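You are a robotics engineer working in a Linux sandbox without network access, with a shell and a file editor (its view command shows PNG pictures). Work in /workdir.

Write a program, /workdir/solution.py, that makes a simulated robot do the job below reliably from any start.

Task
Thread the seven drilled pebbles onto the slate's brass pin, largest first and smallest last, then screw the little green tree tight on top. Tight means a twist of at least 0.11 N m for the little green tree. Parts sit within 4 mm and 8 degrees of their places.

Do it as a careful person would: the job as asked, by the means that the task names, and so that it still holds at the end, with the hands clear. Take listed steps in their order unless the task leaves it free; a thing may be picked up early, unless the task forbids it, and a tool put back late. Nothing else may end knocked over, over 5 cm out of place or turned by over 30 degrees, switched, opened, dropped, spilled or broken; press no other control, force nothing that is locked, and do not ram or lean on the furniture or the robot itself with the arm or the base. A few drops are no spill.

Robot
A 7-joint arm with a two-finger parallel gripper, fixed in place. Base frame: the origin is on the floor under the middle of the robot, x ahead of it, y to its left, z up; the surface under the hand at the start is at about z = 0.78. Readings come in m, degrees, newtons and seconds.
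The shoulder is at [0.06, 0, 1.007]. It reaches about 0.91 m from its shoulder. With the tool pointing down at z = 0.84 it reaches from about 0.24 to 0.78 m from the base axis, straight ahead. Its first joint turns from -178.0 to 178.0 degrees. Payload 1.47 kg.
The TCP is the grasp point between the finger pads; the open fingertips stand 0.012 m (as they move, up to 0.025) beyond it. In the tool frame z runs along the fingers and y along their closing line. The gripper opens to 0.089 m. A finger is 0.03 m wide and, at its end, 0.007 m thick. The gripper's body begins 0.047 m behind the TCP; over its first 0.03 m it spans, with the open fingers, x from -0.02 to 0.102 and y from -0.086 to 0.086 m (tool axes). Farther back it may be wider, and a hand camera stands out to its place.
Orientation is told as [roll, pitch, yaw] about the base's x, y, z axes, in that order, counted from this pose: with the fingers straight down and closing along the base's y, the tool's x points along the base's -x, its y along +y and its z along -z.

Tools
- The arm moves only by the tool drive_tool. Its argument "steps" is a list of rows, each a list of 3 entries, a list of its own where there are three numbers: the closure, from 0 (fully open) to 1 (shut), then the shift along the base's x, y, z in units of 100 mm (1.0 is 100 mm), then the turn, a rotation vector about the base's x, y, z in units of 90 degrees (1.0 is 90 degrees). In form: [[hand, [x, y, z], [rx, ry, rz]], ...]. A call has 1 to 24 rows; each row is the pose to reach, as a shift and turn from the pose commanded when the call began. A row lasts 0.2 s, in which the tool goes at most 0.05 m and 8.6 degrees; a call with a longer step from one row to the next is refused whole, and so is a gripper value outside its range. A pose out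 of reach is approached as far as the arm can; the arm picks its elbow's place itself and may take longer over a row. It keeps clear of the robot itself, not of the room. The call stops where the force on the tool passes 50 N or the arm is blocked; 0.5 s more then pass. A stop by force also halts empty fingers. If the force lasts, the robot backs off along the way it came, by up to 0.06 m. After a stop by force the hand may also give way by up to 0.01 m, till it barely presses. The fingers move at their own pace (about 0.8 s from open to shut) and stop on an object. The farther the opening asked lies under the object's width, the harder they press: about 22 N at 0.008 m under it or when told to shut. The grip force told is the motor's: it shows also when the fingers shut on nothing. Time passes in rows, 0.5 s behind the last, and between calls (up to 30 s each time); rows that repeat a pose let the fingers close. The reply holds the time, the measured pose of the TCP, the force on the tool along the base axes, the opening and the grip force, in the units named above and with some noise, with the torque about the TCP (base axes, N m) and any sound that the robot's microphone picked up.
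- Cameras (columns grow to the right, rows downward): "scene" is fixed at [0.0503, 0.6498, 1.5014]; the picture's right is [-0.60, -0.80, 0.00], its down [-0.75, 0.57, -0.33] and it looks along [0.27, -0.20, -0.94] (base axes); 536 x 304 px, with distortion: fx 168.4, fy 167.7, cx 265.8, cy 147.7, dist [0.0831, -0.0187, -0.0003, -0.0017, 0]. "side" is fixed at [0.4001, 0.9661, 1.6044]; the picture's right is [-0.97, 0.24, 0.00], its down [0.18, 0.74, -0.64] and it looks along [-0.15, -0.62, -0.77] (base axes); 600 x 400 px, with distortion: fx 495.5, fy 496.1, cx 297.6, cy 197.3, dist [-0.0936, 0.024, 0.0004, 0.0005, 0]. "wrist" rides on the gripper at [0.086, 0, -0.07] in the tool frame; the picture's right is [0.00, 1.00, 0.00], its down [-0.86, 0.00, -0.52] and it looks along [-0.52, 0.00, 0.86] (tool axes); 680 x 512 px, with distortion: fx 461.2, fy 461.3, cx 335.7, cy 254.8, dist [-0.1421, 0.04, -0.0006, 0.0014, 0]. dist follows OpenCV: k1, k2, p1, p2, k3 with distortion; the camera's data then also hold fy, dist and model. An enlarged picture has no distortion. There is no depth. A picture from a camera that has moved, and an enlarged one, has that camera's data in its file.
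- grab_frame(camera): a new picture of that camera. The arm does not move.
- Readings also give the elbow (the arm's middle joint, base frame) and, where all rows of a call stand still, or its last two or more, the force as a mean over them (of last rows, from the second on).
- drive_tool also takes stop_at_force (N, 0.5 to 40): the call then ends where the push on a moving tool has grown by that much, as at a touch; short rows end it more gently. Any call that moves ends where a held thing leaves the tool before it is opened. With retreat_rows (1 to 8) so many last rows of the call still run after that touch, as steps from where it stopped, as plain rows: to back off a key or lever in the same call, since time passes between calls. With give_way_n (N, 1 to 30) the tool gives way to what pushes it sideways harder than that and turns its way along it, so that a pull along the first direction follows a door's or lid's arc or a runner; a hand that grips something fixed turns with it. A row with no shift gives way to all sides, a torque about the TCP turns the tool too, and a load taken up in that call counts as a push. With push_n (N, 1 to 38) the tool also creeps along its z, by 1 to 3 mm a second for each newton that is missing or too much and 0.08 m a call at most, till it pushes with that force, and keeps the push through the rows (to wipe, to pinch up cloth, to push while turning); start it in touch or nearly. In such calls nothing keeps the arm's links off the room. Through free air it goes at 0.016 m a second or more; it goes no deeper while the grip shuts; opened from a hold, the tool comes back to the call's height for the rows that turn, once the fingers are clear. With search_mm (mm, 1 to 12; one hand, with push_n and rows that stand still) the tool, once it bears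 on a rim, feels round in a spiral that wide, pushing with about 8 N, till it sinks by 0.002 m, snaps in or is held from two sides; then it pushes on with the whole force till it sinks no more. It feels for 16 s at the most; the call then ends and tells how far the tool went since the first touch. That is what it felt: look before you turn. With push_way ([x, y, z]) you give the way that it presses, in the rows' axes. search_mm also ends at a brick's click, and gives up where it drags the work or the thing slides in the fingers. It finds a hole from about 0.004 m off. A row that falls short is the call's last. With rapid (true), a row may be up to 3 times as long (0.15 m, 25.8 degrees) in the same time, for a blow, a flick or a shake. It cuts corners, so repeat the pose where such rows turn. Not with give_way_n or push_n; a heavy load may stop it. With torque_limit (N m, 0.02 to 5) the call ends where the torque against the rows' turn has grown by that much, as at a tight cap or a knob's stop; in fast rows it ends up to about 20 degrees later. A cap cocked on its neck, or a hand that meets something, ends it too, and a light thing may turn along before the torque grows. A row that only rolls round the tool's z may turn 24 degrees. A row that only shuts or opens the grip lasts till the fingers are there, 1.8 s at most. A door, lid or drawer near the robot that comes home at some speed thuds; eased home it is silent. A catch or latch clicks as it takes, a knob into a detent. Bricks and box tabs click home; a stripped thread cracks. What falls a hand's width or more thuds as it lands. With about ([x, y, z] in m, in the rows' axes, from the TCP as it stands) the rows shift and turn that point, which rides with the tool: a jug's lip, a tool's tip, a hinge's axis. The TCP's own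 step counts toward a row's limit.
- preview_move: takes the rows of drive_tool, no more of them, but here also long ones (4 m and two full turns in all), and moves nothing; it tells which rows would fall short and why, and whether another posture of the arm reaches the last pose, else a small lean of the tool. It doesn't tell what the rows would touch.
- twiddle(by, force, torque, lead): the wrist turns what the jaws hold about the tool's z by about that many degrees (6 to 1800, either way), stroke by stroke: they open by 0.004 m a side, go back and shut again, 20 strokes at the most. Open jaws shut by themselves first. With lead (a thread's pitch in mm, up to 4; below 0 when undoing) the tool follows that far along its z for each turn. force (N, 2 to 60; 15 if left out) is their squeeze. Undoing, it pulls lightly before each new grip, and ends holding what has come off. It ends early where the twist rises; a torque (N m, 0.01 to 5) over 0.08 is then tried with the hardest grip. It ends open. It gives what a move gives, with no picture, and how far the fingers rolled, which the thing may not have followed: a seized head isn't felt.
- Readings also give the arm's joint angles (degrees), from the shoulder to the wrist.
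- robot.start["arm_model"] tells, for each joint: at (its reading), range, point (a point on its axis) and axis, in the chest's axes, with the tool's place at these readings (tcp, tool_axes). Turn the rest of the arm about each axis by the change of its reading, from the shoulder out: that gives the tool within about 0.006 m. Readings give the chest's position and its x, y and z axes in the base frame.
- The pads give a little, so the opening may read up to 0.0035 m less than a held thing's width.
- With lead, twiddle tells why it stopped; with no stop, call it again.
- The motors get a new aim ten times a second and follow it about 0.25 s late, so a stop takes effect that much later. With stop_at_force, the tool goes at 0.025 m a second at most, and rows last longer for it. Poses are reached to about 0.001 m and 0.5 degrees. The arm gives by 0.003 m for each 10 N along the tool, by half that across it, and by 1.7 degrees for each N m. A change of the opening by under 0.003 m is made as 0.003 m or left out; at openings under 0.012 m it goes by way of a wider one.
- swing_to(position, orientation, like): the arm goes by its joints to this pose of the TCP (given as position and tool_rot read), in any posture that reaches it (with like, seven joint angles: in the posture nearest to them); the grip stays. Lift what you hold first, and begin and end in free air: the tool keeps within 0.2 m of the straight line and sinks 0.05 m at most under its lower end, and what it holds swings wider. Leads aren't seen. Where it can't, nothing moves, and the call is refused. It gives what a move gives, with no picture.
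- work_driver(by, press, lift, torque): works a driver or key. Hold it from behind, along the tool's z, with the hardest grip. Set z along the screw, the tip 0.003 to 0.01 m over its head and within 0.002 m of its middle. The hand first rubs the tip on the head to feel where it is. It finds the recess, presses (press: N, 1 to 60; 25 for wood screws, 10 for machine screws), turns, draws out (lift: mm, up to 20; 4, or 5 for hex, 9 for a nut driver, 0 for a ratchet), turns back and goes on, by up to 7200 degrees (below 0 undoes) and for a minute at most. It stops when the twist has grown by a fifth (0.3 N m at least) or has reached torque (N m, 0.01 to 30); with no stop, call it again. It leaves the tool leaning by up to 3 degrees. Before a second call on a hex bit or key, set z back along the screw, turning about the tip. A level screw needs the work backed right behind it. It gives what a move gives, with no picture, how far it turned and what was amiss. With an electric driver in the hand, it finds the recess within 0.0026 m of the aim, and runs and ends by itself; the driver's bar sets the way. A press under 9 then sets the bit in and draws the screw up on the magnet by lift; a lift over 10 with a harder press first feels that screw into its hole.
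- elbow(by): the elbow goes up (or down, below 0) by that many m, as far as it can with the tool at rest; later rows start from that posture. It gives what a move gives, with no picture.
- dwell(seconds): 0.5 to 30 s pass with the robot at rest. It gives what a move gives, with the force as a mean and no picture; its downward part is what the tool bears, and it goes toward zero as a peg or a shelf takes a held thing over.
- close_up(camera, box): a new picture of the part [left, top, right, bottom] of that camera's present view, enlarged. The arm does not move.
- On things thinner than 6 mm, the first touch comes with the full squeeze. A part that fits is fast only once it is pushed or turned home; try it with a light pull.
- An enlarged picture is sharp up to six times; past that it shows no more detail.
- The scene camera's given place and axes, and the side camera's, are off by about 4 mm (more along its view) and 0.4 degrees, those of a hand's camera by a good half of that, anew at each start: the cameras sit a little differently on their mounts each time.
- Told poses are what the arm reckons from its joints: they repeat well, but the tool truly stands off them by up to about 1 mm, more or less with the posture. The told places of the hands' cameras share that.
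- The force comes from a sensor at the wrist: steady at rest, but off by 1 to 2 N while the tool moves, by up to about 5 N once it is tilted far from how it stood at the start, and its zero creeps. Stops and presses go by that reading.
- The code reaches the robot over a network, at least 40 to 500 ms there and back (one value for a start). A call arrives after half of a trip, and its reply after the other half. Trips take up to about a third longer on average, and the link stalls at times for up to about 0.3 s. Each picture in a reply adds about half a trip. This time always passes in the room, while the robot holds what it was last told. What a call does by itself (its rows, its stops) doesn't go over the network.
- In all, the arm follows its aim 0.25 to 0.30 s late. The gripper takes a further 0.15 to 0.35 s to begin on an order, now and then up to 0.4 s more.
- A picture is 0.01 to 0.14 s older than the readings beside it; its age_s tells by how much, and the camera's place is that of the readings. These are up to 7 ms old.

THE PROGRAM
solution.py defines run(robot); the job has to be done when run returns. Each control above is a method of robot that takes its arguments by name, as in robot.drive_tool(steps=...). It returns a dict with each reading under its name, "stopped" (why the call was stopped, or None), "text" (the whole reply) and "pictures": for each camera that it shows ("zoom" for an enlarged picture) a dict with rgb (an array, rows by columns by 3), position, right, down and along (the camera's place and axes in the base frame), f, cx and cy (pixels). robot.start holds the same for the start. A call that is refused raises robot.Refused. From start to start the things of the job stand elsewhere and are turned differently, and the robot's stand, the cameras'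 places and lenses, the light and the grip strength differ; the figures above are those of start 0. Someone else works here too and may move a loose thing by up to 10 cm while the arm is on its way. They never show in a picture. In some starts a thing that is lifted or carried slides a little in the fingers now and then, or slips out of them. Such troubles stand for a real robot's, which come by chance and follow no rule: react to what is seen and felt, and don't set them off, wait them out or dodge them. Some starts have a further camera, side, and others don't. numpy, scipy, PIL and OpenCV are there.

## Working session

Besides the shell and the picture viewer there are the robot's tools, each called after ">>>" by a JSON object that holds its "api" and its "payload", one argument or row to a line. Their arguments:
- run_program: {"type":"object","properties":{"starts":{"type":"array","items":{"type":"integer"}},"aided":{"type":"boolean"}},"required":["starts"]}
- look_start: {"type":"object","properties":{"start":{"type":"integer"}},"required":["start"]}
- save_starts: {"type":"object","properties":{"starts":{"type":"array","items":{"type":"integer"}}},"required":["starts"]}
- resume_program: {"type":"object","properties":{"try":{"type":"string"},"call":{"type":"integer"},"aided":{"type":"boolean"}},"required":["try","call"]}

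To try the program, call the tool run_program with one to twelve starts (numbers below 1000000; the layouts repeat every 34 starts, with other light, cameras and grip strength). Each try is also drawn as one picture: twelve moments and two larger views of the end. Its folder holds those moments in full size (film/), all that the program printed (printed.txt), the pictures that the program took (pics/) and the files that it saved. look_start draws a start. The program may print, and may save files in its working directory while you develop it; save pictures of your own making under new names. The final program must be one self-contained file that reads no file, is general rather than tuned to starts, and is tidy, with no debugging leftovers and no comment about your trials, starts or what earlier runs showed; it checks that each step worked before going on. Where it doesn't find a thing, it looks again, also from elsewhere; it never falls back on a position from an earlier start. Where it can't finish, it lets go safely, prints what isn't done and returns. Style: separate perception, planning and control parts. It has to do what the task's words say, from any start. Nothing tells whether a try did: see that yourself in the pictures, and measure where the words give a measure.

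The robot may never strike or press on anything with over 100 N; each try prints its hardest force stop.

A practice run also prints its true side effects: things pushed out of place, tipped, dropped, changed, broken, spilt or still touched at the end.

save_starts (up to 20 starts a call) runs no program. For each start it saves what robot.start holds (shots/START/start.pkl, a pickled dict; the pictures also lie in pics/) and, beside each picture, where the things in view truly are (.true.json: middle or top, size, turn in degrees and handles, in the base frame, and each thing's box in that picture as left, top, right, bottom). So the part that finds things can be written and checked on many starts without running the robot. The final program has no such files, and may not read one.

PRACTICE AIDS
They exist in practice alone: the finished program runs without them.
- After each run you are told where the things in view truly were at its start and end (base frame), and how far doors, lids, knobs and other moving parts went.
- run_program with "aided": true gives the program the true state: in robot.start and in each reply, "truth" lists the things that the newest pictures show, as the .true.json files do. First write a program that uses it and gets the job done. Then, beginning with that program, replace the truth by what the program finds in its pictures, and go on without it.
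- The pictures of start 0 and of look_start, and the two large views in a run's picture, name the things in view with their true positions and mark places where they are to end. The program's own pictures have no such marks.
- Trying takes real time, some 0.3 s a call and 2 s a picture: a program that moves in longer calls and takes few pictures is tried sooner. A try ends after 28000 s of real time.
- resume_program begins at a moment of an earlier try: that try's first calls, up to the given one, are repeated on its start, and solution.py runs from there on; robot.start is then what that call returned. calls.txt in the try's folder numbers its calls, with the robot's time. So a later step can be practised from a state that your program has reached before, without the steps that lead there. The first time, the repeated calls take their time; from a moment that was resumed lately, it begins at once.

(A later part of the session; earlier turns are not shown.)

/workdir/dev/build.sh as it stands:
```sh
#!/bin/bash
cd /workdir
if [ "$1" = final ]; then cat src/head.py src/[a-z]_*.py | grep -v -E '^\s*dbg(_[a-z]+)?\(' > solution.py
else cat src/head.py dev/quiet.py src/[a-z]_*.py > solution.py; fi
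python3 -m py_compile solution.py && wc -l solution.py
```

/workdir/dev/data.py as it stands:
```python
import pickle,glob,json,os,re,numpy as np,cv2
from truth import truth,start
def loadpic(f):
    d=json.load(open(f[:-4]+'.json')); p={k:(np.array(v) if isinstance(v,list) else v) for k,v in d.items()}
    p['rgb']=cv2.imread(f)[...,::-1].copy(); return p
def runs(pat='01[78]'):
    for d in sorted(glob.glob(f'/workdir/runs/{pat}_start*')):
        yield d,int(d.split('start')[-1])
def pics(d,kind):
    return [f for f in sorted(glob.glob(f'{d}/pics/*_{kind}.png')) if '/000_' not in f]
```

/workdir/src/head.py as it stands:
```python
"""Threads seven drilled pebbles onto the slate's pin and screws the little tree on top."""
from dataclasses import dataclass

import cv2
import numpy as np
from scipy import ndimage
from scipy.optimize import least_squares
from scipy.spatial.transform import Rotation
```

```bash
cd /workdir && cat src/f_job.py
```

```text
# ---------------------------------------------------------------- the job

LOOK_DOWN = 31.2        # at this lean the wrist camera looks straight down
SURE = 0.24             # things found with a lower score are looked for further
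STROKE = 96.0
TIGHT = 0.17            # N m, with a margin over what is asked


class GiveUp(Exception):
    """The job can't be finished."""


class Job:
    def __init__(self, robot):
        self.robot = robot
        self.kinematics = Kinematics(robot.start)
        self.arm = Arm(robot)
        self.camera = Camera(robot, self.arm)
        self.scene = Scene(self.kinematics.shoulder)
        self.planner = Planner(self.kinematics, self.scene)
        self.tight = False

    def do(self):
        self.persist(self.survey)
        self.persist(self.calibrate)
        for kind in KINDS:
            self.persist(self.thread, kind)
        self.persist(self.fit_tree)
        self.rise(0.05)

    def persist(self, step, *arguments):
        for _ in range(12):
            try:
                dbg('==', step.__name__, *[a.name for a in arguments])
                self.free_hand()
                if self.scene.pin_lost:
                    self.find_slate()
                return step(*arguments)
            except Trouble as trouble:
                dbg('!! trouble:', trouble)
                reason = trouble
        raise GiveUp(reason)

    # -------- getting about

    def rise(self, extra=0.0):
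        """Straight up to travelling height."""
        goal = at_height(self.arm.tcp, self.planner.travel_height(self.arm.pose) + extra)
        if self.arm.tcp[2] < goal[2] - 0.003 and not self.arm.move(goal, step=0.03):
            posture = self.kinematics.solve(goal, self.arm.axes, self.arm.joints, margin=2.0)
            try:
                self.arm.swing(goal, self.arm.axes, self.arm.joints if posture is None else posture)
            except self.robot.Refused:
                raise Trouble("the hand can't rise") from None

    def travel(self, pose, posture):
        """Over all things to a pose in free air, by way of easy postures if need be."""
        self.rise()
        if not self.arm.held and self.arm.closure > 0:
            self.arm.jaws(FULL_OPENING)
        exact = self.kinematics.solve(pose.tcp, pose.axes, posture)
        posture = posture if exact is None else exact
        for hubs in ([], [self.arm.tcp], [pose.tcp], [self.arm.tcp, pose.tcp]):
            if all(self.swing_through(self.planner.hub(point)) for point in hubs) and self.swing_through(posture, pose):
                return
        raise Trouble("the arm found no way")

    def swing_through(self, posture, pose=None):
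        way = self.planner.route(self.arm.joints, posture, hand_spheres(self.arm.opening),
                                 self.scene.top() + 0.018, 0.04 if self.arm.held else 0.12)
        try:
            for joints in way or []:
                last = pose is not None and joints is way[-1]
                self.arm.swing(*((pose.tcp, pose.axes) if last else self.kinematics.forward(joints)[:2]), joints)
        except self.robot.Refused as refusal:
            dbg('!! refused', refusal)
            return False
        dbg('!! no route') if way is None else None
        return way is not None

    def aim_camera(self, place, aside=0.0, lean=LOOK_DOWN):
        """Brings the camera to a place, the hand turned aside from the arm; False if that can't be done."""
        pose = pose_with(self.camera.mount, place, self.kinematics.radial(place) + aside, lean)
        for posture in self.kinematics.postures(pose.tcp, pose.az, pose.lean)[:1]:
            try:
                self.travel(pose, posture)
                return True
            except Trouble:
                pass
        return False

    def look_down_on(self, point, height):
        """Brings the camera over a point, or as near to that as the arm reaches."""
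        inward = -heading(self.kinematics.radial(point))
        if not any(self.aim_camera(at_height(point, height) + shift * inward) for shift in (0, 0.06, -0.06, 0.12)):
            raise Trouble("the camera can't get there")

    # -------- looking

    def overviews(self, focus):
        """Views from above, in a fan round the robot; each next pair lies nearest to the azimuth focus()."""
        columns = [focus() + 30 * k for k in range(-5, 7)]
        for _ in range(7):
            column = min(columns, key=lambda az: abs(wrap(az - focus())))
            columns.remove(column)
            out = level_distance(self.arm.tcp, self.kinematics.shoulder) > 0.56
            for radius in (0.72, 0.48) if out else (0.48, 0.72):
                if self.aim_camera(at_height(self.kinematics.shoulder, 1.2) + radius * heading(column)):
                    yield self.camera.whole()

    def note_things(self, view, centre, half):
        """Keeps what a view shows of things that are lost, seen surely, or were seen less well before."""
        for name, thing in self.scene.find(view, centre, half).items():
            known = self.scene.loose.get(name)
            moved = known and thing.score > SURE and level_distance(thing.place, known.place) > 0.015
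            if known is None or moved or thing.score > known.score:
                self.scene.keep(name, thing)
                dbg_thing(name, thing)

    def survey(self):
        """Finds the slate, the pebbles and the tree, and maps the clutter round them."""
        scene, start, slate = self.scene, self.kinematics.radial(self.arm.tcp), (0.0, None)

        def focus():
            sure = [thing.place for thing in scene.loose.values() if thing.score > SURE]
            return self.kinematics.radial(np.mean(sure, axis=0)) if sure else start

        for count, view in enumerate(self.overviews(focus), 1):
            scene.ground.add(view)
            self.note_things(view, view.position, 0.38)
            slate = max([slate] + find_slates(view, view.position, 0.38), key=lambda found: found[0])
            least = SURE if count < 8 else 0
            found = all(name in scene.loose and scene.loose[name].score > least for name in scene.wanted())
            if found and slate[0] > (1.1 if count < 8 else 0.8) and count % 2 == 0 and count >= 4:
                break
        if slate[1] is None:
            raise GiveUp("the slate is nowhere to be seen")
        scene.pin = slate[1]
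        dbg('   slate', slate)
        scene.bench_places = [thing.place for thing in scene.loose.values() if thing.score > SURE]
        scene.ground.mark_clutter(scene.cairn_columns() + scene.loose_columns())

    def calibrate(self):
        """Measures how the camera sits on the hand, and the pin's place, from looks at the pin's tip."""
        scene, sightings = self.scene, []
        for aside, lean, height, offset in ((0, LOOK_DOWN, 0.25, 0.06), (45, 20, 0.16, 0), (45, 49, 0.17, 0.04),
                                            (45, 49, 0.17, -0.04), (-45, 49, 0.17, 0), (-45, 20, 0.19, -0.05)):
            place = scene.pin + height * UP + offset * heading(self.kinematics.radial(scene.pin) + aside + 90)
            if self.aim_camera(place, aside, lean):
                self.arm.feel()
                view = self.sight_pin(0.012 if sightings else 0.02)
                sightings.append((view, scene.pin))
        if len(sightings) < 4:
            raise Trouble("the pin can't be seen from enough sides")
        *self.camera.correction, scene.pin = fit_mount(sightings)
        dbg('   pin', scene.pin)

    def sight_pin(self, half=0.006):
        """Updates the pin's place from a close look, which it returns."""
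        view = self.camera.close_up(self.scene.pin, half + 0.006)
        tip = find_pin(view, self.scene.pin, half)
        self.scene.pin_lost = tip is None
        if tip is None:
            raise Trouble("the pin isn't where it was")
        dbg('   pin moved', (tip - self.scene.pin) * 1000)
        self.scene.pin = tip
        return view

    def views_round(self, point):
        """Views from above: first over point, then in a fan."""
        if self.aim_camera(at_height(point, 1.2)):
            yield self.camera.whole()
        yield from self.overviews(lambda: self.kinematics.radial(point))

    def find_slate(self):
        """Looks for the slate again, first where it stood."""
        height = self.scene.pin[2]
        for view in self.views_round(self.scene.pin):
            for _, place in sorted(find_slates(view, view.position, 0.3), key=lambda found: -found[0]):
                self.scene.pin = at_height(place, height)
                try:
                    self.look_down_on(place, height + 0.24)
                    return self.sight_pin(0.028)
                except Trouble:
                    pass
        raise GiveUp("the slate is nowhere to be seen")

    def search(self, name):
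        """Looks for a lost thing, first where it was last."""
        for view in self.views_round(self.scene.last_seen.get(name, self.scene.pin)):
            self.note_things(view, view.position, 0.38)
            if name in self.scene.loose:
                return
        raise GiveUp(f"the {name} one is nowhere to be seen")

    def look_again(self, name, radius):
        """Updates the places of a thing and its neighbours from a close look."""
        known = self.scene.loose.pop(name)
        self.note_things(self.camera.close_up(known.place, radius), known.place, radius)
        if name not in self.scene.loose:
            raise Trouble("it isn't where it was")

    # -------- taking and putting down

    def plan_grasp(self, name):
        grasp = self.planner.grasp(name, self.arm.joints)
        if grasp is None:
            self.scene.loose.pop(name)
            raise Trouble("there is no way to take it")
        dbg('   grasp', grasp.pose.tcp, 'aside %.0f lean %.0f width %.4f' % (wrap(grasp.pose.az - self.kinematics.radial(grasp.pose.tcp)), grasp.pose.lean, grasp.width), np.round(grasp.joints))
        return grasp

    def take(self, name):
        """Grips a loose thing so that it can go onto the pin, and gives it as it lay."""
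        if name not in self.scene.loose:
            self.search(name)
        self.look_down_on(self.scene.loose[name].place, 1.1)
        self.look_again(name, 0.13)
        grasp = self.plan_grasp(name)
        try:
            self.grip(name, grasp)
        except Trouble:
            self.planner.failed.append(grasp)
            raise
        thing = self.scene.loose.pop(name)
        if not self.arm.held.fits_pin:
            raise Trouble("it has to be taken anew at a handier place")
        return thing

    def grip(self, name, planned):
        """Goes down to a thing, looks at it once more from close by, and shuts the jaws on it."""
        arm = self.arm
        self.travel(planned.pose.at(self.planner.travel_height(planned.pose)), planned.joints)
        arm.jaws(planned.opening)
        arm.go(planned.pose.tcp + 0.06 * UP, step=0.006, stop_at_force=6)
        self.look_again(name, 0.075)
        grasp = self.plan_grasp(name)
        if not grasp.resembles(planned):
            raise Trouble("it lies otherwise than thought")
        arm.go(grasp.pose.at(grasp.pose.tcp[2] + 0.05), step=0.01)
        arm.go(grasp.pose, step=0.005, stop_at_force=6)
        arm.jaws(grasp.width - 0.009)
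        if abs(arm.opening - grasp.width) > 0.005:
            raise Trouble("the jaws didn't close on it")
        arm.held = grasp
        arm.set_jaws(0.0)

    def free_hand(self):
        """Puts what the hand holds back, or on a handier place, and loosens the jaws."""
        arm, grasp = self.arm, self.arm.held
        if grasp:
            self.rise()
            pose, posture = (grasp.pose, grasp.joints) if grasp.fits_pin else self.planner.set_down(grasp, arm.joints)
            self.travel(pose.at(self.planner.travel_height(pose)), posture)
            arm.move(pose.tcp - 0.001 * UP, step=0.005, stop_at_force=5)
            self.scene.last_seen[self.scene.wanted()[0]] = pose.tcp
        if arm.reading["grip_force"] > 3:
            self.let_go()

    def let_go(self):
        self.arm.held = None
        self.arm.jaws(self.arm.opening + JAW_ROOM)

    # -------- onto the pin

    def carry_to_pin(self, bottom, lean, landing, past):
        """Carries the held thing beside the pin and measures the pin there.

        bottom is the thing's underside and past a point next to it, both in the tool frame.
        """
        self.rise()
        pose, posture = self.planner.over_pin(bottom, lean, landing, self.arm.held.opening, self.arm.joints)
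        if pose is None:
            raise Trouble("the pin is out of reach")
        self.travel(self.planner.sighting(pose.at(self.planner.travel_height(pose)), self.camera.mount, past), posture)
        self.arm.feel()
        self.sight_pin()

    def slide_down(self, bottom, landing):
        """Lowers the held thing, easing off where it rubs sideways; gives the height at which it stops."""
        arm, stalls = self.arm, 0
        free_force, _ = arm.feel()
        for _ in range(40):
            before = arm.point(bottom)[2]
            entering = before > self.scene.pin[2] - 0.022
            drop = min(0.008 if entering else 0.035, before - landing + 0.006)
            stopped = not arm.move(arm.tcp - drop * UP, step=0.002 if entering else 0.005, rest=2, stop_at_force=3.5)
            height, push = arm.point(bottom)[2], arm.force - free_force
            dbg('   slide depth %.1f to land %.1f' % (1000 * (self.scene.pin[2] - height), 1000 * (height - landing)), push)
            stalls = stalls + 1 if stopped and before - height < 0.001 else 0
            if stalls == 3 or height < landing + (0.002 if stopped else -0.004):
                break
            sideways = np.hypot(*push[:2])
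            if sideways > 0.9:
                arm.go(arm.tcp + 0.0005 * at_height(push, 0) / sideways)
        return height

    def thread(self, kind):
        arm, scene = self.arm, self.scene
        pebble = self.take(kind.name)
        hole = arm.offset(pebble.hole) * [1, 0, 1]
        depth, ahead = -(kind.height - 0.001) * arm.axes.T @ UP, arm.axes.T @ heading(arm.pose.az)
        front = kind.extent(arm.pose.az - pebble.yaw) / 2
        landing = scene.level()
        self.carry_to_pin(hole + depth, THREAD_LEAN, landing, hole + depth / 2 + (front + 0.012) * ahead)
        view = self.camera.close_up(arm.point(hole), 0.03)
        seen = find_hole(view, arm.point(hole))
        if seen is None:
            raise Trouble("the held pebble's hole isn't to be seen")
        bottom = view.in_hand(seen) + depth
        arm.bring(bottom, at_height(scene.pin, arm.point(bottom)[2]))
        arm.bring(bottom, scene.pin + 0.013 * UP, step=0.005)
        self.camera.close_up(arm.point(bottom - depth), 0.008)
        height = self.slide_down(bottom, landing)
        if not landing - 0.004 < height < landing + 0.012:
            raise Trouble("the pebble didn't go down the pin")
        self.let_go()
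        self.rise()
        view = self.camera.close_up(at_height(scene.pin, landing), 0.055)
        dbg('   on the stack', (lambda p: p and (p.kind.name, round(p.score, 2)))(match_outline(view, at_height(scene.pin, landing + 0.016), landing)))
        scene.stacked.append(kind)

    # -------- the tree

    def fit_tree(self):
        if not self.scene.tree_on_pin:
            self.seat_tree()
        self.screw_tree()

    def seat_tree(self):
        """Turns the tree upright and stands its nut on the pin's end."""
        arm, scene = self.arm, self.scene
        tree = self.take(TREE)
        base = arm.offset(tree.along(-NUT_LENGTH / 2)) * [1, 0, 1]
        lean = arm.pose.lean + 90 - TREE_SLOPE
        back = -tool_axes(0, lean).T @ heading(0)
        self.carry_to_pin(base, lean, scene.pin[2] - NUT_ENTRY, base + (NUT_RADIUS + 0.007) * back)
        way = heading(arm.pose.az)
        for along in (0, 0, 0.0015, -0.0015, 0.003, -0.003):
            view = self.camera.close_up(arm.point(base), 0.025)
            seen = find_held_nut(view, arm.point(base), arm.pose.az)
            if seen is None:
                raise Trouble("the held nut isn't to be seen")
            base = view.in_hand(seen) * [1, 0, 1]
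            arm.bring(base, at_height(scene.pin, arm.point(base)[2]) + along * way)
            height = self.slide_down(base, scene.pin[2] - NUT_ENTRY - 0.003)
            if self.feels_caught(way):
                break
            base = base + (scene.pin[2] - height) * arm.axes.T @ UP     # it stood on the pin's tip
            arm.go(arm.tcp + 0.012 * UP)
        else:
            raise Trouble("the nut didn't go onto the pin")
        arm.held = None
        arm.jaws(2 * CROWN_RADIUS + JAW_ROOM)
        scene.tree_on_pin = True
        arm.go(arm.tcp - 0.06 * way, step=0.02)

    def feels_caught(self, way):
        """Whether the held nut, lifted a little, meets the pin to both sides; if so it is left in the middle."""
        arm = self.arm
        arm.go(arm.tcp + 0.002 * UP)
        start, (free_force, _), ends = arm.tcp, arm.feel(), []
        for side in (1, -1):
            stopped = not arm.move(start + side * 0.003 * way, step=0.0005, rest=2, stop_at_force=2)
            push = -side * (arm.force - free_force) @ way
            dbg('   probe', side, stopped, round(push, 1), (arm.measured()[0] - start) @ way * 1000)
            if not stopped and push < 1.2:
                return False
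            ends.append(arm.tcp)
        arm.go(np.mean(ends, axis=0))
        arm.move(arm.tcp - 0.002 * UP, step=0.0005, stop_at_force=2)
        return True

    def screw_tree(self):
        arm, scene = self.arm, self.scene
        pose, posture = self.planner.strokes(scene.pin[2] - NUT_ENTRY + NUT_LENGTH / 2 + CROWN_AT, STROKE)
        if pose is None:
            raise GiveUp("the tree's crown is out of reach")
        loose = 2 * CROWN_RADIUS + 0.012
        self.travel(pose.at(self.planner.travel_height(pose)), posture)
        if not shows_crown(self.camera.close_up(pose.tcp, 0.05), pose.tcp):
            scene.tree_on_pin = False
            scene.last_seen[TREE] = scene.pin
            raise Trouble("the tree doesn't stand on the pin")
        arm.set_jaws(loose + 0.01)
        arm.go(pose, step=0.005, stop_at_force=4)
        for stroke in range(24):
            free_force, free_twist = arm.feel()
            arm.jaws(0.0)
            if abs(arm.opening - 2 * CROWN_RADIUS) > 0.006:
                raise Trouble("the jaws didn't close on the crown")
            end = Pose(arm.tcp - 0.0004 * UP, pose.az - STROKE, pose.lean)
            if not arm.move(end, turn=4.1, rest=0, torque_limit=0.09):
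                for _ in range(10):
                    twist = np.mean([arm.feel()[1] for _ in range(3)]) - free_twist
                    dbg('   twist %.3f az %.1f' % (twist, attitude_of(arm.measured()[1])[0]))
                    if twist > TIGHT:
                        self.tight = True
                        break
                    arm.move(Pose(arm.tcp, arm.pose.az - 2, pose.lean), turn=0.5)
            arm.jaws(loose)
            if self.tight:
                return
            arm.go(Pose(arm.tcp + 0.00013 * UP, pose.az, pose.lean))
        raise GiveUp("the tree doesn't come tight")


def run(robot):
    job = Job(robot)
    try:
        job.do()
        print("Done: the pebbles are on the pin and the tree is tight.")
    except GiveUp as reason:
        print(f"Not done: {job.scene.wanted()} ({reason})")
    dbg_end(job)
```

```bash
cd /workdir && dev/build.sh && cat dev/show.py dev/lib.py dev/truth.py
```

```text
1444 solution.py
exec(open('/workdir/dev/lib.py').read())
# show.py scale cols run:ids ...
sc,cols=float(sys.argv[1]),int(sys.argv[2]); ims=[]
for a in sys.argv[3:]:
    d,ids=a.split(':'); R=views('/workdir/runs/'+d.replace('_','_start'))
    for i in ids.split(','):
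        r=R[int(i)]; im=cv2.imread(r['file'])[...,::-1]
        ims.append(label(cv2.resize(im,None,fx=sc,fy=sc,interpolation=cv2.INTER_AREA),'%s %s %s'%(d,i,r['tag'])))
tile(ims,cols)
import sys,glob; sys.path.insert(0,'/workdir/dev')
from data import *
VERBOSE=False
def dbg(*a):
    if VERBOSE: print(*a)
dbg_move=dbg_view=dbg_thing=dbg_end=lambda *a:None
for f in ['/workdir/src/head.py']+sorted(glob.glob('/workdir/src/[a-z]_*.py')): exec(compile(open(f).read(),f,'exec'))
np.set_printoptions(precision=3,suppress=True,linewidth=200)
def tile(ims,cols,out='/workdir/dev/a.jpg'):
    h=max(i.shape[0] for i in ims); w=max(i.shape[1] for i in ims); rows=-(-len(ims)//cols)
    M=np.zeros((rows*h,cols*w,3),np.uint8)
    for n,i in enumerate(ims):
        i=np.nan_to_num(i).clip(0,255).astype(np.uint8)
        if i.ndim==2: i=np.dstack([i]*3)
        M[n//cols*h:n//cols*h+i.shape[0],n%cols*w:n%cols*w+i.shape[1]]=i
    cv2.imwrite(out,M[...,::-1],[1,92])
def views(d):
    "the recorded views of a run, as (record, View)"
    R=pickle.load(open(d+'/views.pkl','rb')); F=sorted(f for f in glob.glob(d+'/pics/*.png') if '/000_' not in f); out=[]; i=0
    for r in R:
        while i<len(F) and np.abs(np.array(json.load(open(F[i][:-4]+'.json'))['position'])-r['told']).max()>2e-4: i+=1
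        if i==len(F): break
        r['file']=F[i]; i+=1; out.append(r)
    return out
def view_of(r):
    v=View(loadpic(r['file'])); v.position,v.axes,v.hidden=r['position'],r['axes'],r['hidden']; v.hand=r.get('hand'); return v
def label(im,t):
    im=np.ascontiguousarray(np.nan_to_num(im).clip(0,255).astype(np.uint8)); cv2.putText(im,t,(3,14),0,0.45,(255,255,0),1); return im
import pickle,json,glob,numpy as np
def truth(i):
    T={}
    for f in glob.glob(f'/workdir/shots/{i}/pics/*.true.json'):
        d=json.load(open(f)); d=d if isinstance(d,list) else d.get('things',d)
        for t in d: t['c']=np.array(t.get('centre',t.get('middle'))); T[t['name']]=t
    return T
def start(i): return pickle.load(open(f'/workdir/shots/{i}/start.pkl','rb'))
```

>>> {"api": "run_program", "payload": {
  "starts": [0,11],
  "aided": true
}}

```text
start 0: the program ran to its end; ended at 1120 s after 640 calls; force stops 0; side effects: none; picture: runs/021_start0/film.png
truly, at the start (base frame, m): slate cairn base middle [0.343, 0.536, 0.857], turned -32.0 degrees; grey drilled pebble middle [0.439, 0.32, 0.789], turned 143.0 degrees; red drilled pebble middle [0.204, 0.445, 0.789], turned -32.0 degrees; white drilled pebble middle [0.05, 0.635, 0.789], turned 159.0 degrees; green drilled pebble middle [0.482, 0.444, 0.788], turned -79.0 degrees; black drilled pebble middle [0.562, 0.309, 0.788], turned 27.0 degrees; yellow drilled pebble middle [0.176, 0.53, 0.788], turned 52.0 degrees; blue drilled pebble middle [0.176, 0.623, 0.788], turned -94.0 degrees; little green tree middle [0.335, 0.29, 0.799], turned 116.0 degrees; tree pendant in its resin mould middle [0.672, 0.396, 0.786], turned -45.0 degrees; pliers middle [0.663, 0.498, 0.788], turned 45.0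 degrees
truly, at the end (base frame, m): slate cairn base middle [0.343, 0.535, 0.857], turned -34.0 degrees; grey drilled pebble middle [0.341, 0.535, 0.813], turned 126.0 degrees; red drilled pebble middle [0.342, 0.536, 0.831], turned -55.0 degrees; white drilled pebble middle [0.342, 0.535, 0.849], turned 127.0 degrees; green drilled pebble middle [0.342, 0.534, 0.867], turned -57.0 degrees; black drilled pebble middle [0.341, 0.534, 0.884], turned -59.0 degrees; yellow drilled pebble middle [0.342, 0.533, 0.9], turned -8.0 degrees; blue drilled pebble middle [0.342, 0.534, 0.916], turned 174.0 degrees; little green tree middle [0.341, 0.535, 0.959], turned 66.0 degrees; coiler crank middle [0.419, 0.649, 0.899], turned to 0.0 degrees (shut 0.0, open 360.0); coiler reel middle [0.408, 0.762, 0.82], turned to 0.0 degrees (shut 0.0, open 360.0); bead dish middle [0.565, 0.637, 0.806], turned -45.0 degrees; lid of the jar of blue glass beads middle [0.633, 0.767, 0.869], turned -45.0 degrees
truly, parts that move: bead scale tare button slides from 0 (shut) to 2 (open) mm: -0 at the start, -0 to -0 on the way, -0 at the end; coiler crank turns from 0 (shut) to 360 (open) degrees: 0 at the start, 0 to 0 on the way, 0 at the end; coiler reel turns from 0 (shut) to 360 (open) degrees: 0 at the start, 0 to 0 on the way, 0 at the end; turntable switch slides from 0 (shut) to 16 (open) mm: 0 at the start, 0 to 0 on the way, 0 at the end; curing cabinet door turns from 0 (shut) to 100 (open) degrees: 0 at the start, 0 to 0 on the way, 0 at the end; start key of the curing cabinet slides from 0 (shut) to 2 (open) mm: -0 at the start, -0 to -0 on the way, -0 at the end
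Done: the pebbles are on the pin and the tree is tight.

start 11: the program ran to its end; ended at 1165 s after 616 calls; force stops 0; side effects: none; picture: runs/021_start11/film.png
truly, at the start (base frame, m): slate cairn base middle [0.381, 0.365, 0.857], turned 128.0 degrees; grey drilled pebble middle [0.476, 0.497, 0.789], turned -159.0 degrees; red drilled pebble middle [0.106, 0.61, 0.789], turned 77.0 degrees; white drilled pebble middle [0.197, 0.5, 0.789], turned -65.0 degrees; green drilled pebble middle [0.598, 0.151, 0.788], turned -67.0 degrees; black drilled pebble middle [0.596, 0.312, 0.788], turned 81.0 degrees; yellow drilled pebble middle [0.258, 0.566, 0.788], turned 150.0 degrees; blue drilled pebble middle [0.364, 0.506, 0.788], turned 75.0 degrees; little green tree middle [0.44, 0.181, 0.799], turned 156.0 degrees; coiler crank middle [0.49, 0.578, 0.899], turned to 0.0 degrees (shut 0.0, open 360.0)
truly, at the end (base frame, m): slate cairn base middle [0.382, 0.365, 0.857], turned 118.0 degrees; grey drilled pebble middle [0.384, 0.366, 0.813], turned 152.0 degrees; red drilled pebble middle [0.384, 0.366, 0.831], turned -36.0 degrees; white drilled pebble middle [0.384, 0.365, 0.849], turned -80.0 degrees; green drilled pebble middle [0.384, 0.366, 0.867], turned -26.0 degrees; black drilled pebble middle [0.383, 0.366, 0.884], turned 103.0 degrees; yellow drilled pebble middle [0.383, 0.366, 0.9], turned 98.0 degrees; blue drilled pebble middle [0.384, 0.366, 0.916], turned 56.0 degrees; little green tree middle [0.384, 0.365, 0.959], turned 22.0 degrees; coiler crank middle [0.49, 0.578, 0.899], turned to 0.0 degrees (shut 0.0, open 360.0); bead dish middle [0.636, 0.566, 0.806], turned -45.0 degrees; coiler reel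 middle [0.479, 0.691, 0.82], turned to 0.0 degrees (shut 0.0, open 360.0)
truly, parts that move: coiler crank turns from 0 (shut) to 360 (open) degrees: 0 at the start, 0 to 0 on the way, 0 at the end; coiler reel turns from 0 (shut) to 360 (open) degrees: 0 at the start, 0 to 0 on the way, 0 at the end; turntable switch slides from 0 (shut) to 16 (open) mm: 0 at the start, 0 to 0 on the way, 0 at the end; turntable plate turns from 0 (shut) to 360 (open) degrees: 0 at the start, 0 to 0 on the way, 0 at the end; curing cabinet door turns from 0 (shut) to 100 (open) degrees: 0 at the start, 0 to 0 on the way, 0 at the end; bead scale tare button slides from 0 (shut) to 2 (open) mm: -0 at the start, -0 to -0 on the way, -0 at the end
Done: the pebbles are on the pin and the tree is tight.
```

```bash
cd /workdir && for s in 0 11; do echo "--- $s"; grep -E '^(==|!!|END)|twist|probe|nut|crown|on the stack|mount|   pin \[' runs/021_start$s/log.txt | cut -c1-200; done
```

```text
--- 0
== survey
== calibrate
   mount [-0.2742 -2.8182  3.0861 -1.1189  0.677   0.7719  0.3999  2.426  -0.8807] res [ 0.0992  0.1608  0.032   0.0352 -0.0661 -0.1087 -0.0065 -0.0331  0.0732 -0.0203 -0.1371 -0.0229]
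   pin [0.3412 0.5346 0.9336]
== thread grey
   on the stack ('grey', 0.42)
== thread red
   on the stack ('red', 0.37)
== thread white
!! trouble: it slipped out of the fingers
== thread white
   on the stack ('white', 0.52)
== thread green
   on the stack ('green', 0.42)
== thread black
!! trouble: it slipped out of the fingers
== thread black
   on the stack ('black', 0.48)
== thread yellow
   on the stack ('yellow', 0.48)
== thread blue
!! trouble: the pebble didn't go down the pin
== thread blue
   on the stack ('blue', 0.56)
== fit_tree
   nut [(0.79, np.float64(0.0)), (0.74, np.float64(2.8)), (0.62, np.float64(5.2)), (0.6, np.float64(19.4))]
   probe 1 True 0.4 0.28300465470958097
   probe -1 True 0.3 -0.6017050813829014
   crown 736 [ 2. -1.  0.]
drive 809.6 [0.3412, 0.5348, 0.9813] [0.2, 0.2, -102.1] F [-0.6, -0.3, 0.6] M [0.03, -0.11, -0.02] op 0.0431 q [61, 26, 1, 80, -1, 74, -15] {'torque_limit': 0.09} stopped in row 9: the torque grew by 
   twist -0.027 az 77.9
   twist 0.050 az 75.9
   twist 0.047 az 74.1
   twist 0.050 az 72.0
   twist 0.060 az 70.0
   twist 0.050 az 67.9
   twist 0.063 az 66.0
   twist 0.053 az 63.9
   twist 0.070 az 61.8
   twist 0.067 az 59.8
drive 878.4 [0.3413, 0.5348, 0.9816] [0.2, 0.3, -70.5] F [-0.6, -0.1, 0.5] M [0.03, -0.07, -0.06] op 0.0425 q [56, 26, 8, 80, -3, 74, -45] {'torque_limit': 0.09} stopped in row 2: the torque grew by t
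   twist -0.047 az 109.6
   twist 0.067 az 107.7
   twist 0.083 az 105.7
   twist 0.087 az 104.0
   twist 0.080 az 102.0
   twist 0.093 az 99.7
   twist 0.090 az 97.9
   twist 0.093 az 95.9
   twist 0.100 az 93.8
   twist 0.097 az 92.0
drive 946.4 [0.3412, 0.5352, 0.9824] [0.4, 0.4, -70.1] F [-0.8, 0.1, 0.6] M [0.01, -0.09, -0.09] op 0.0437 q [56, 26, 9, 80, -4, 74, -45] {'torque_limit': 0.09} stopped in row 2: the torque grew by th
   twist -0.067 az 110.0
   twist 0.073 az 108.4
   twist 0.090 az 106.6
   twist 0.097 az 104.3
   twist 0.113 az 102.4
   twist 0.120 az 100.4
   twist 0.123 az 98.6
   twist 0.117 az 96.6
   twist 0.140 az 94.5
   twist 0.133 az 92.4
drive 1014.2 [0.3409, 0.5358, 0.9828] [0.4, 0.5, -69.5] F [-0.6, 0.9, 0.7] M [0.0, -0.06, -0.12] op 0.0431 q [55, 26, 10, 80, -4, 74, -46] {'torque_limit': 0.09} stopped in row 2: the torque grew by t
   twist -0.100 az 110.7
   twist 0.090 az 108.8
   twist 0.103 az 106.8
   twist 0.100 az 104.9
   twist 0.090 az 102.6
   twist 0.063 az 100.7
   twist 0.100 az 98.8
   twist 0.130 az 96.9
   twist 0.123 az 95.0
   twist 0.110 az 92.9
drive 1082.1 [0.3409, 0.5356, 0.9835] [0.3, 0.6, -69.9] F [-0.6, -0.2, 0.5] M [0.04, -0.1, -0.06] op 0.0437 q [54, 26, 10, 80, -4, 74, -45] {'torque_limit': 0.09} stopped in row 2: the torque grew by 
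   twist -0.040 az 110.2
   twist 0.133 az 108.6
   twist 0.157 az 106.6
   twist 0.157 az 104.6
   twist 0.170 az 102.3
   twist 0.173 az 100.5
END [] True 1119.9
--- 11
== survey
== calibrate
   mount [ 2.9838  1.5791  0.6507 -0.5843 -0.0574 -0.7304  1.4606 -3.0494 -0.4501] res [-0.0108  0.0243 -0.0139  0.0904  0.0556 -0.0493 -0.0214 -0.048   0.0428  0.0356 -0.0388 -0.0333]
   pin [0.3839 0.3644 0.934 ]
== thread grey
   on the stack ('grey', 0.17)
== thread red
   on the stack ('red', 0.36)
== thread white
   on the stack ('white', 0.35)
== thread green
   on the stack ('green', 0.37)
== thread black
   on the stack ('black', 0.55)
== thread yellow
   on the stack ('yellow', 0.32)
== thread blue
   on the stack ('blue', 0.53)
== fit_tree
   nut [(0.84, np.float64(0.4)), (0.77, np.float64(3.4)), (0.71, np.float64(6.0)), (0.65, np.float64(16.6))]
   probe 1 True 0.6 0.21376157149793437
   probe -1 True 0.2 -0.9932426202158707
   crown 664 [ 2. -2.  0.]
drive 741.9 [0.3846, 0.3651, 0.9823] [0.0, 0.0, -115.5] F [0.5, 0.7, -0.4] M [-0.03, 0.07, 0.0] op 0.0432 q [27, 3, 22, 111, -1, 66, -15] {'torque_limit': 0.09} stopped in row 9: the torque grew by th
   twist -0.003 az 64.5
   twist 0.033 az 62.7
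   twist 0.040 az 60.5
   twist 0.030 az 58.5
   twist 0.033 az 56.5
   twist 0.030 az 54.6
   twist 0.040 az 52.7
   twist 0.053 az 50.7
   twist 0.043 az 48.4
   twist 0.043 az 46.3
drive 817.7 [0.3845, 0.3652, 0.9824] [0.0, 0.0, -84.5] F [0.5, 0.1, 0.1] M [0.02, 0.11, -0.14] op 0.0425 q [26, 3, 23, 111, -1, 66, -46] {'torque_limit': 0.09} stopped in row 2: the torque grew by the
   twist -0.030 az 95.6
   twist 0.067 az 93.8
   twist 0.077 az 91.5
   twist 0.080 az 89.5
   twist 0.070 az 87.5
   twist 0.073 az 85.5
   twist 0.073 az 83.6
   twist 0.090 az 81.6
   twist 0.093 az 79.7
   twist 0.093 az 77.5
drive 891.8 [0.3843, 0.3655, 0.9824] [0.0, -0.1, -84.6] F [0.7, 0.3, -0.1] M [-0.04, 0.14, -0.07] op 0.0435 q [26, 3, 23, 111, -2, 66, -46] {'torque_limit': 0.09} stopped in row 2: the torque grew by 
   twist -0.037 az 95.5
   twist 0.083 az 93.7
   twist 0.083 az 91.9
   twist 0.087 az 89.7
   twist 0.087 az 87.9
   twist 0.087 az 85.9
   twist 0.093 az 83.6
   twist 0.090 az 81.8
   twist 0.113 az 79.9
   twist 0.100 az 77.7
drive 966.3 [0.3842, 0.3657, 0.9825] [-0.1, -0.2, -83.7] F [0.8, 0.2, -0.2] M [0.0, 0.18, -0.07] op 0.0432 q [26, 4, 24, 110, -2, 66, -47] {'torque_limit': 0.09} stopped in row 2: the torque grew by t
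   twist -0.023 az 96.4
   twist 0.093 az 94.7
   twist 0.090 az 92.7
   twist 0.080 az 90.7
   twist 0.100 az 88.8
   twist 0.110 az 86.7
   twist 0.113 az 84.8
   twist 0.113 az 82.8
   twist 0.123 az 80.6
   twist 0.113 az 78.8
drive 1041.1 [0.3842, 0.3658, 0.9826] [-0.1, -0.2, -84.1] F [0.6, 0.5, -0.2] M [-0.05, 0.17, -0.2] op 0.0425 q [25, 4, 24, 110, -2, 66, -46] {'torque_limit': 0.09} stopped in row 2: the torque grew by
   twist -0.077 az 96.1
   twist 0.120 az 94.4
   twist 0.143 az 92.6
   twist 0.140 az 90.4
   twist 0.140 az 88.6
   twist 0.143 az 86.6
   twist 0.160 az 84.6
   twist 0.153 az 82.6
   twist 0.143 az 80.6
   twist 0.147 az 78.4
drive 1116.2 [0.3836, 0.366, 0.9827] [0.0, -0.2, -83.8] F [0.1, 1.0, 0.2] M [-0.1, 0.11, -0.2] op 0.0435 q [25, 4, 24, 111, -2, 66, -46] {'torque_limit': 0.09} stopped in row 2: the torque grew by the
   twist -0.060 az 96.4
   twist 0.127 az 94.9
   twist 0.123 az 92.9
   twist 0.137 az 90.9
   twist 0.143 az 89.0
   twist 0.163 az 86.8
   twist 0.177 az 84.9
END [] True 1164.5
```

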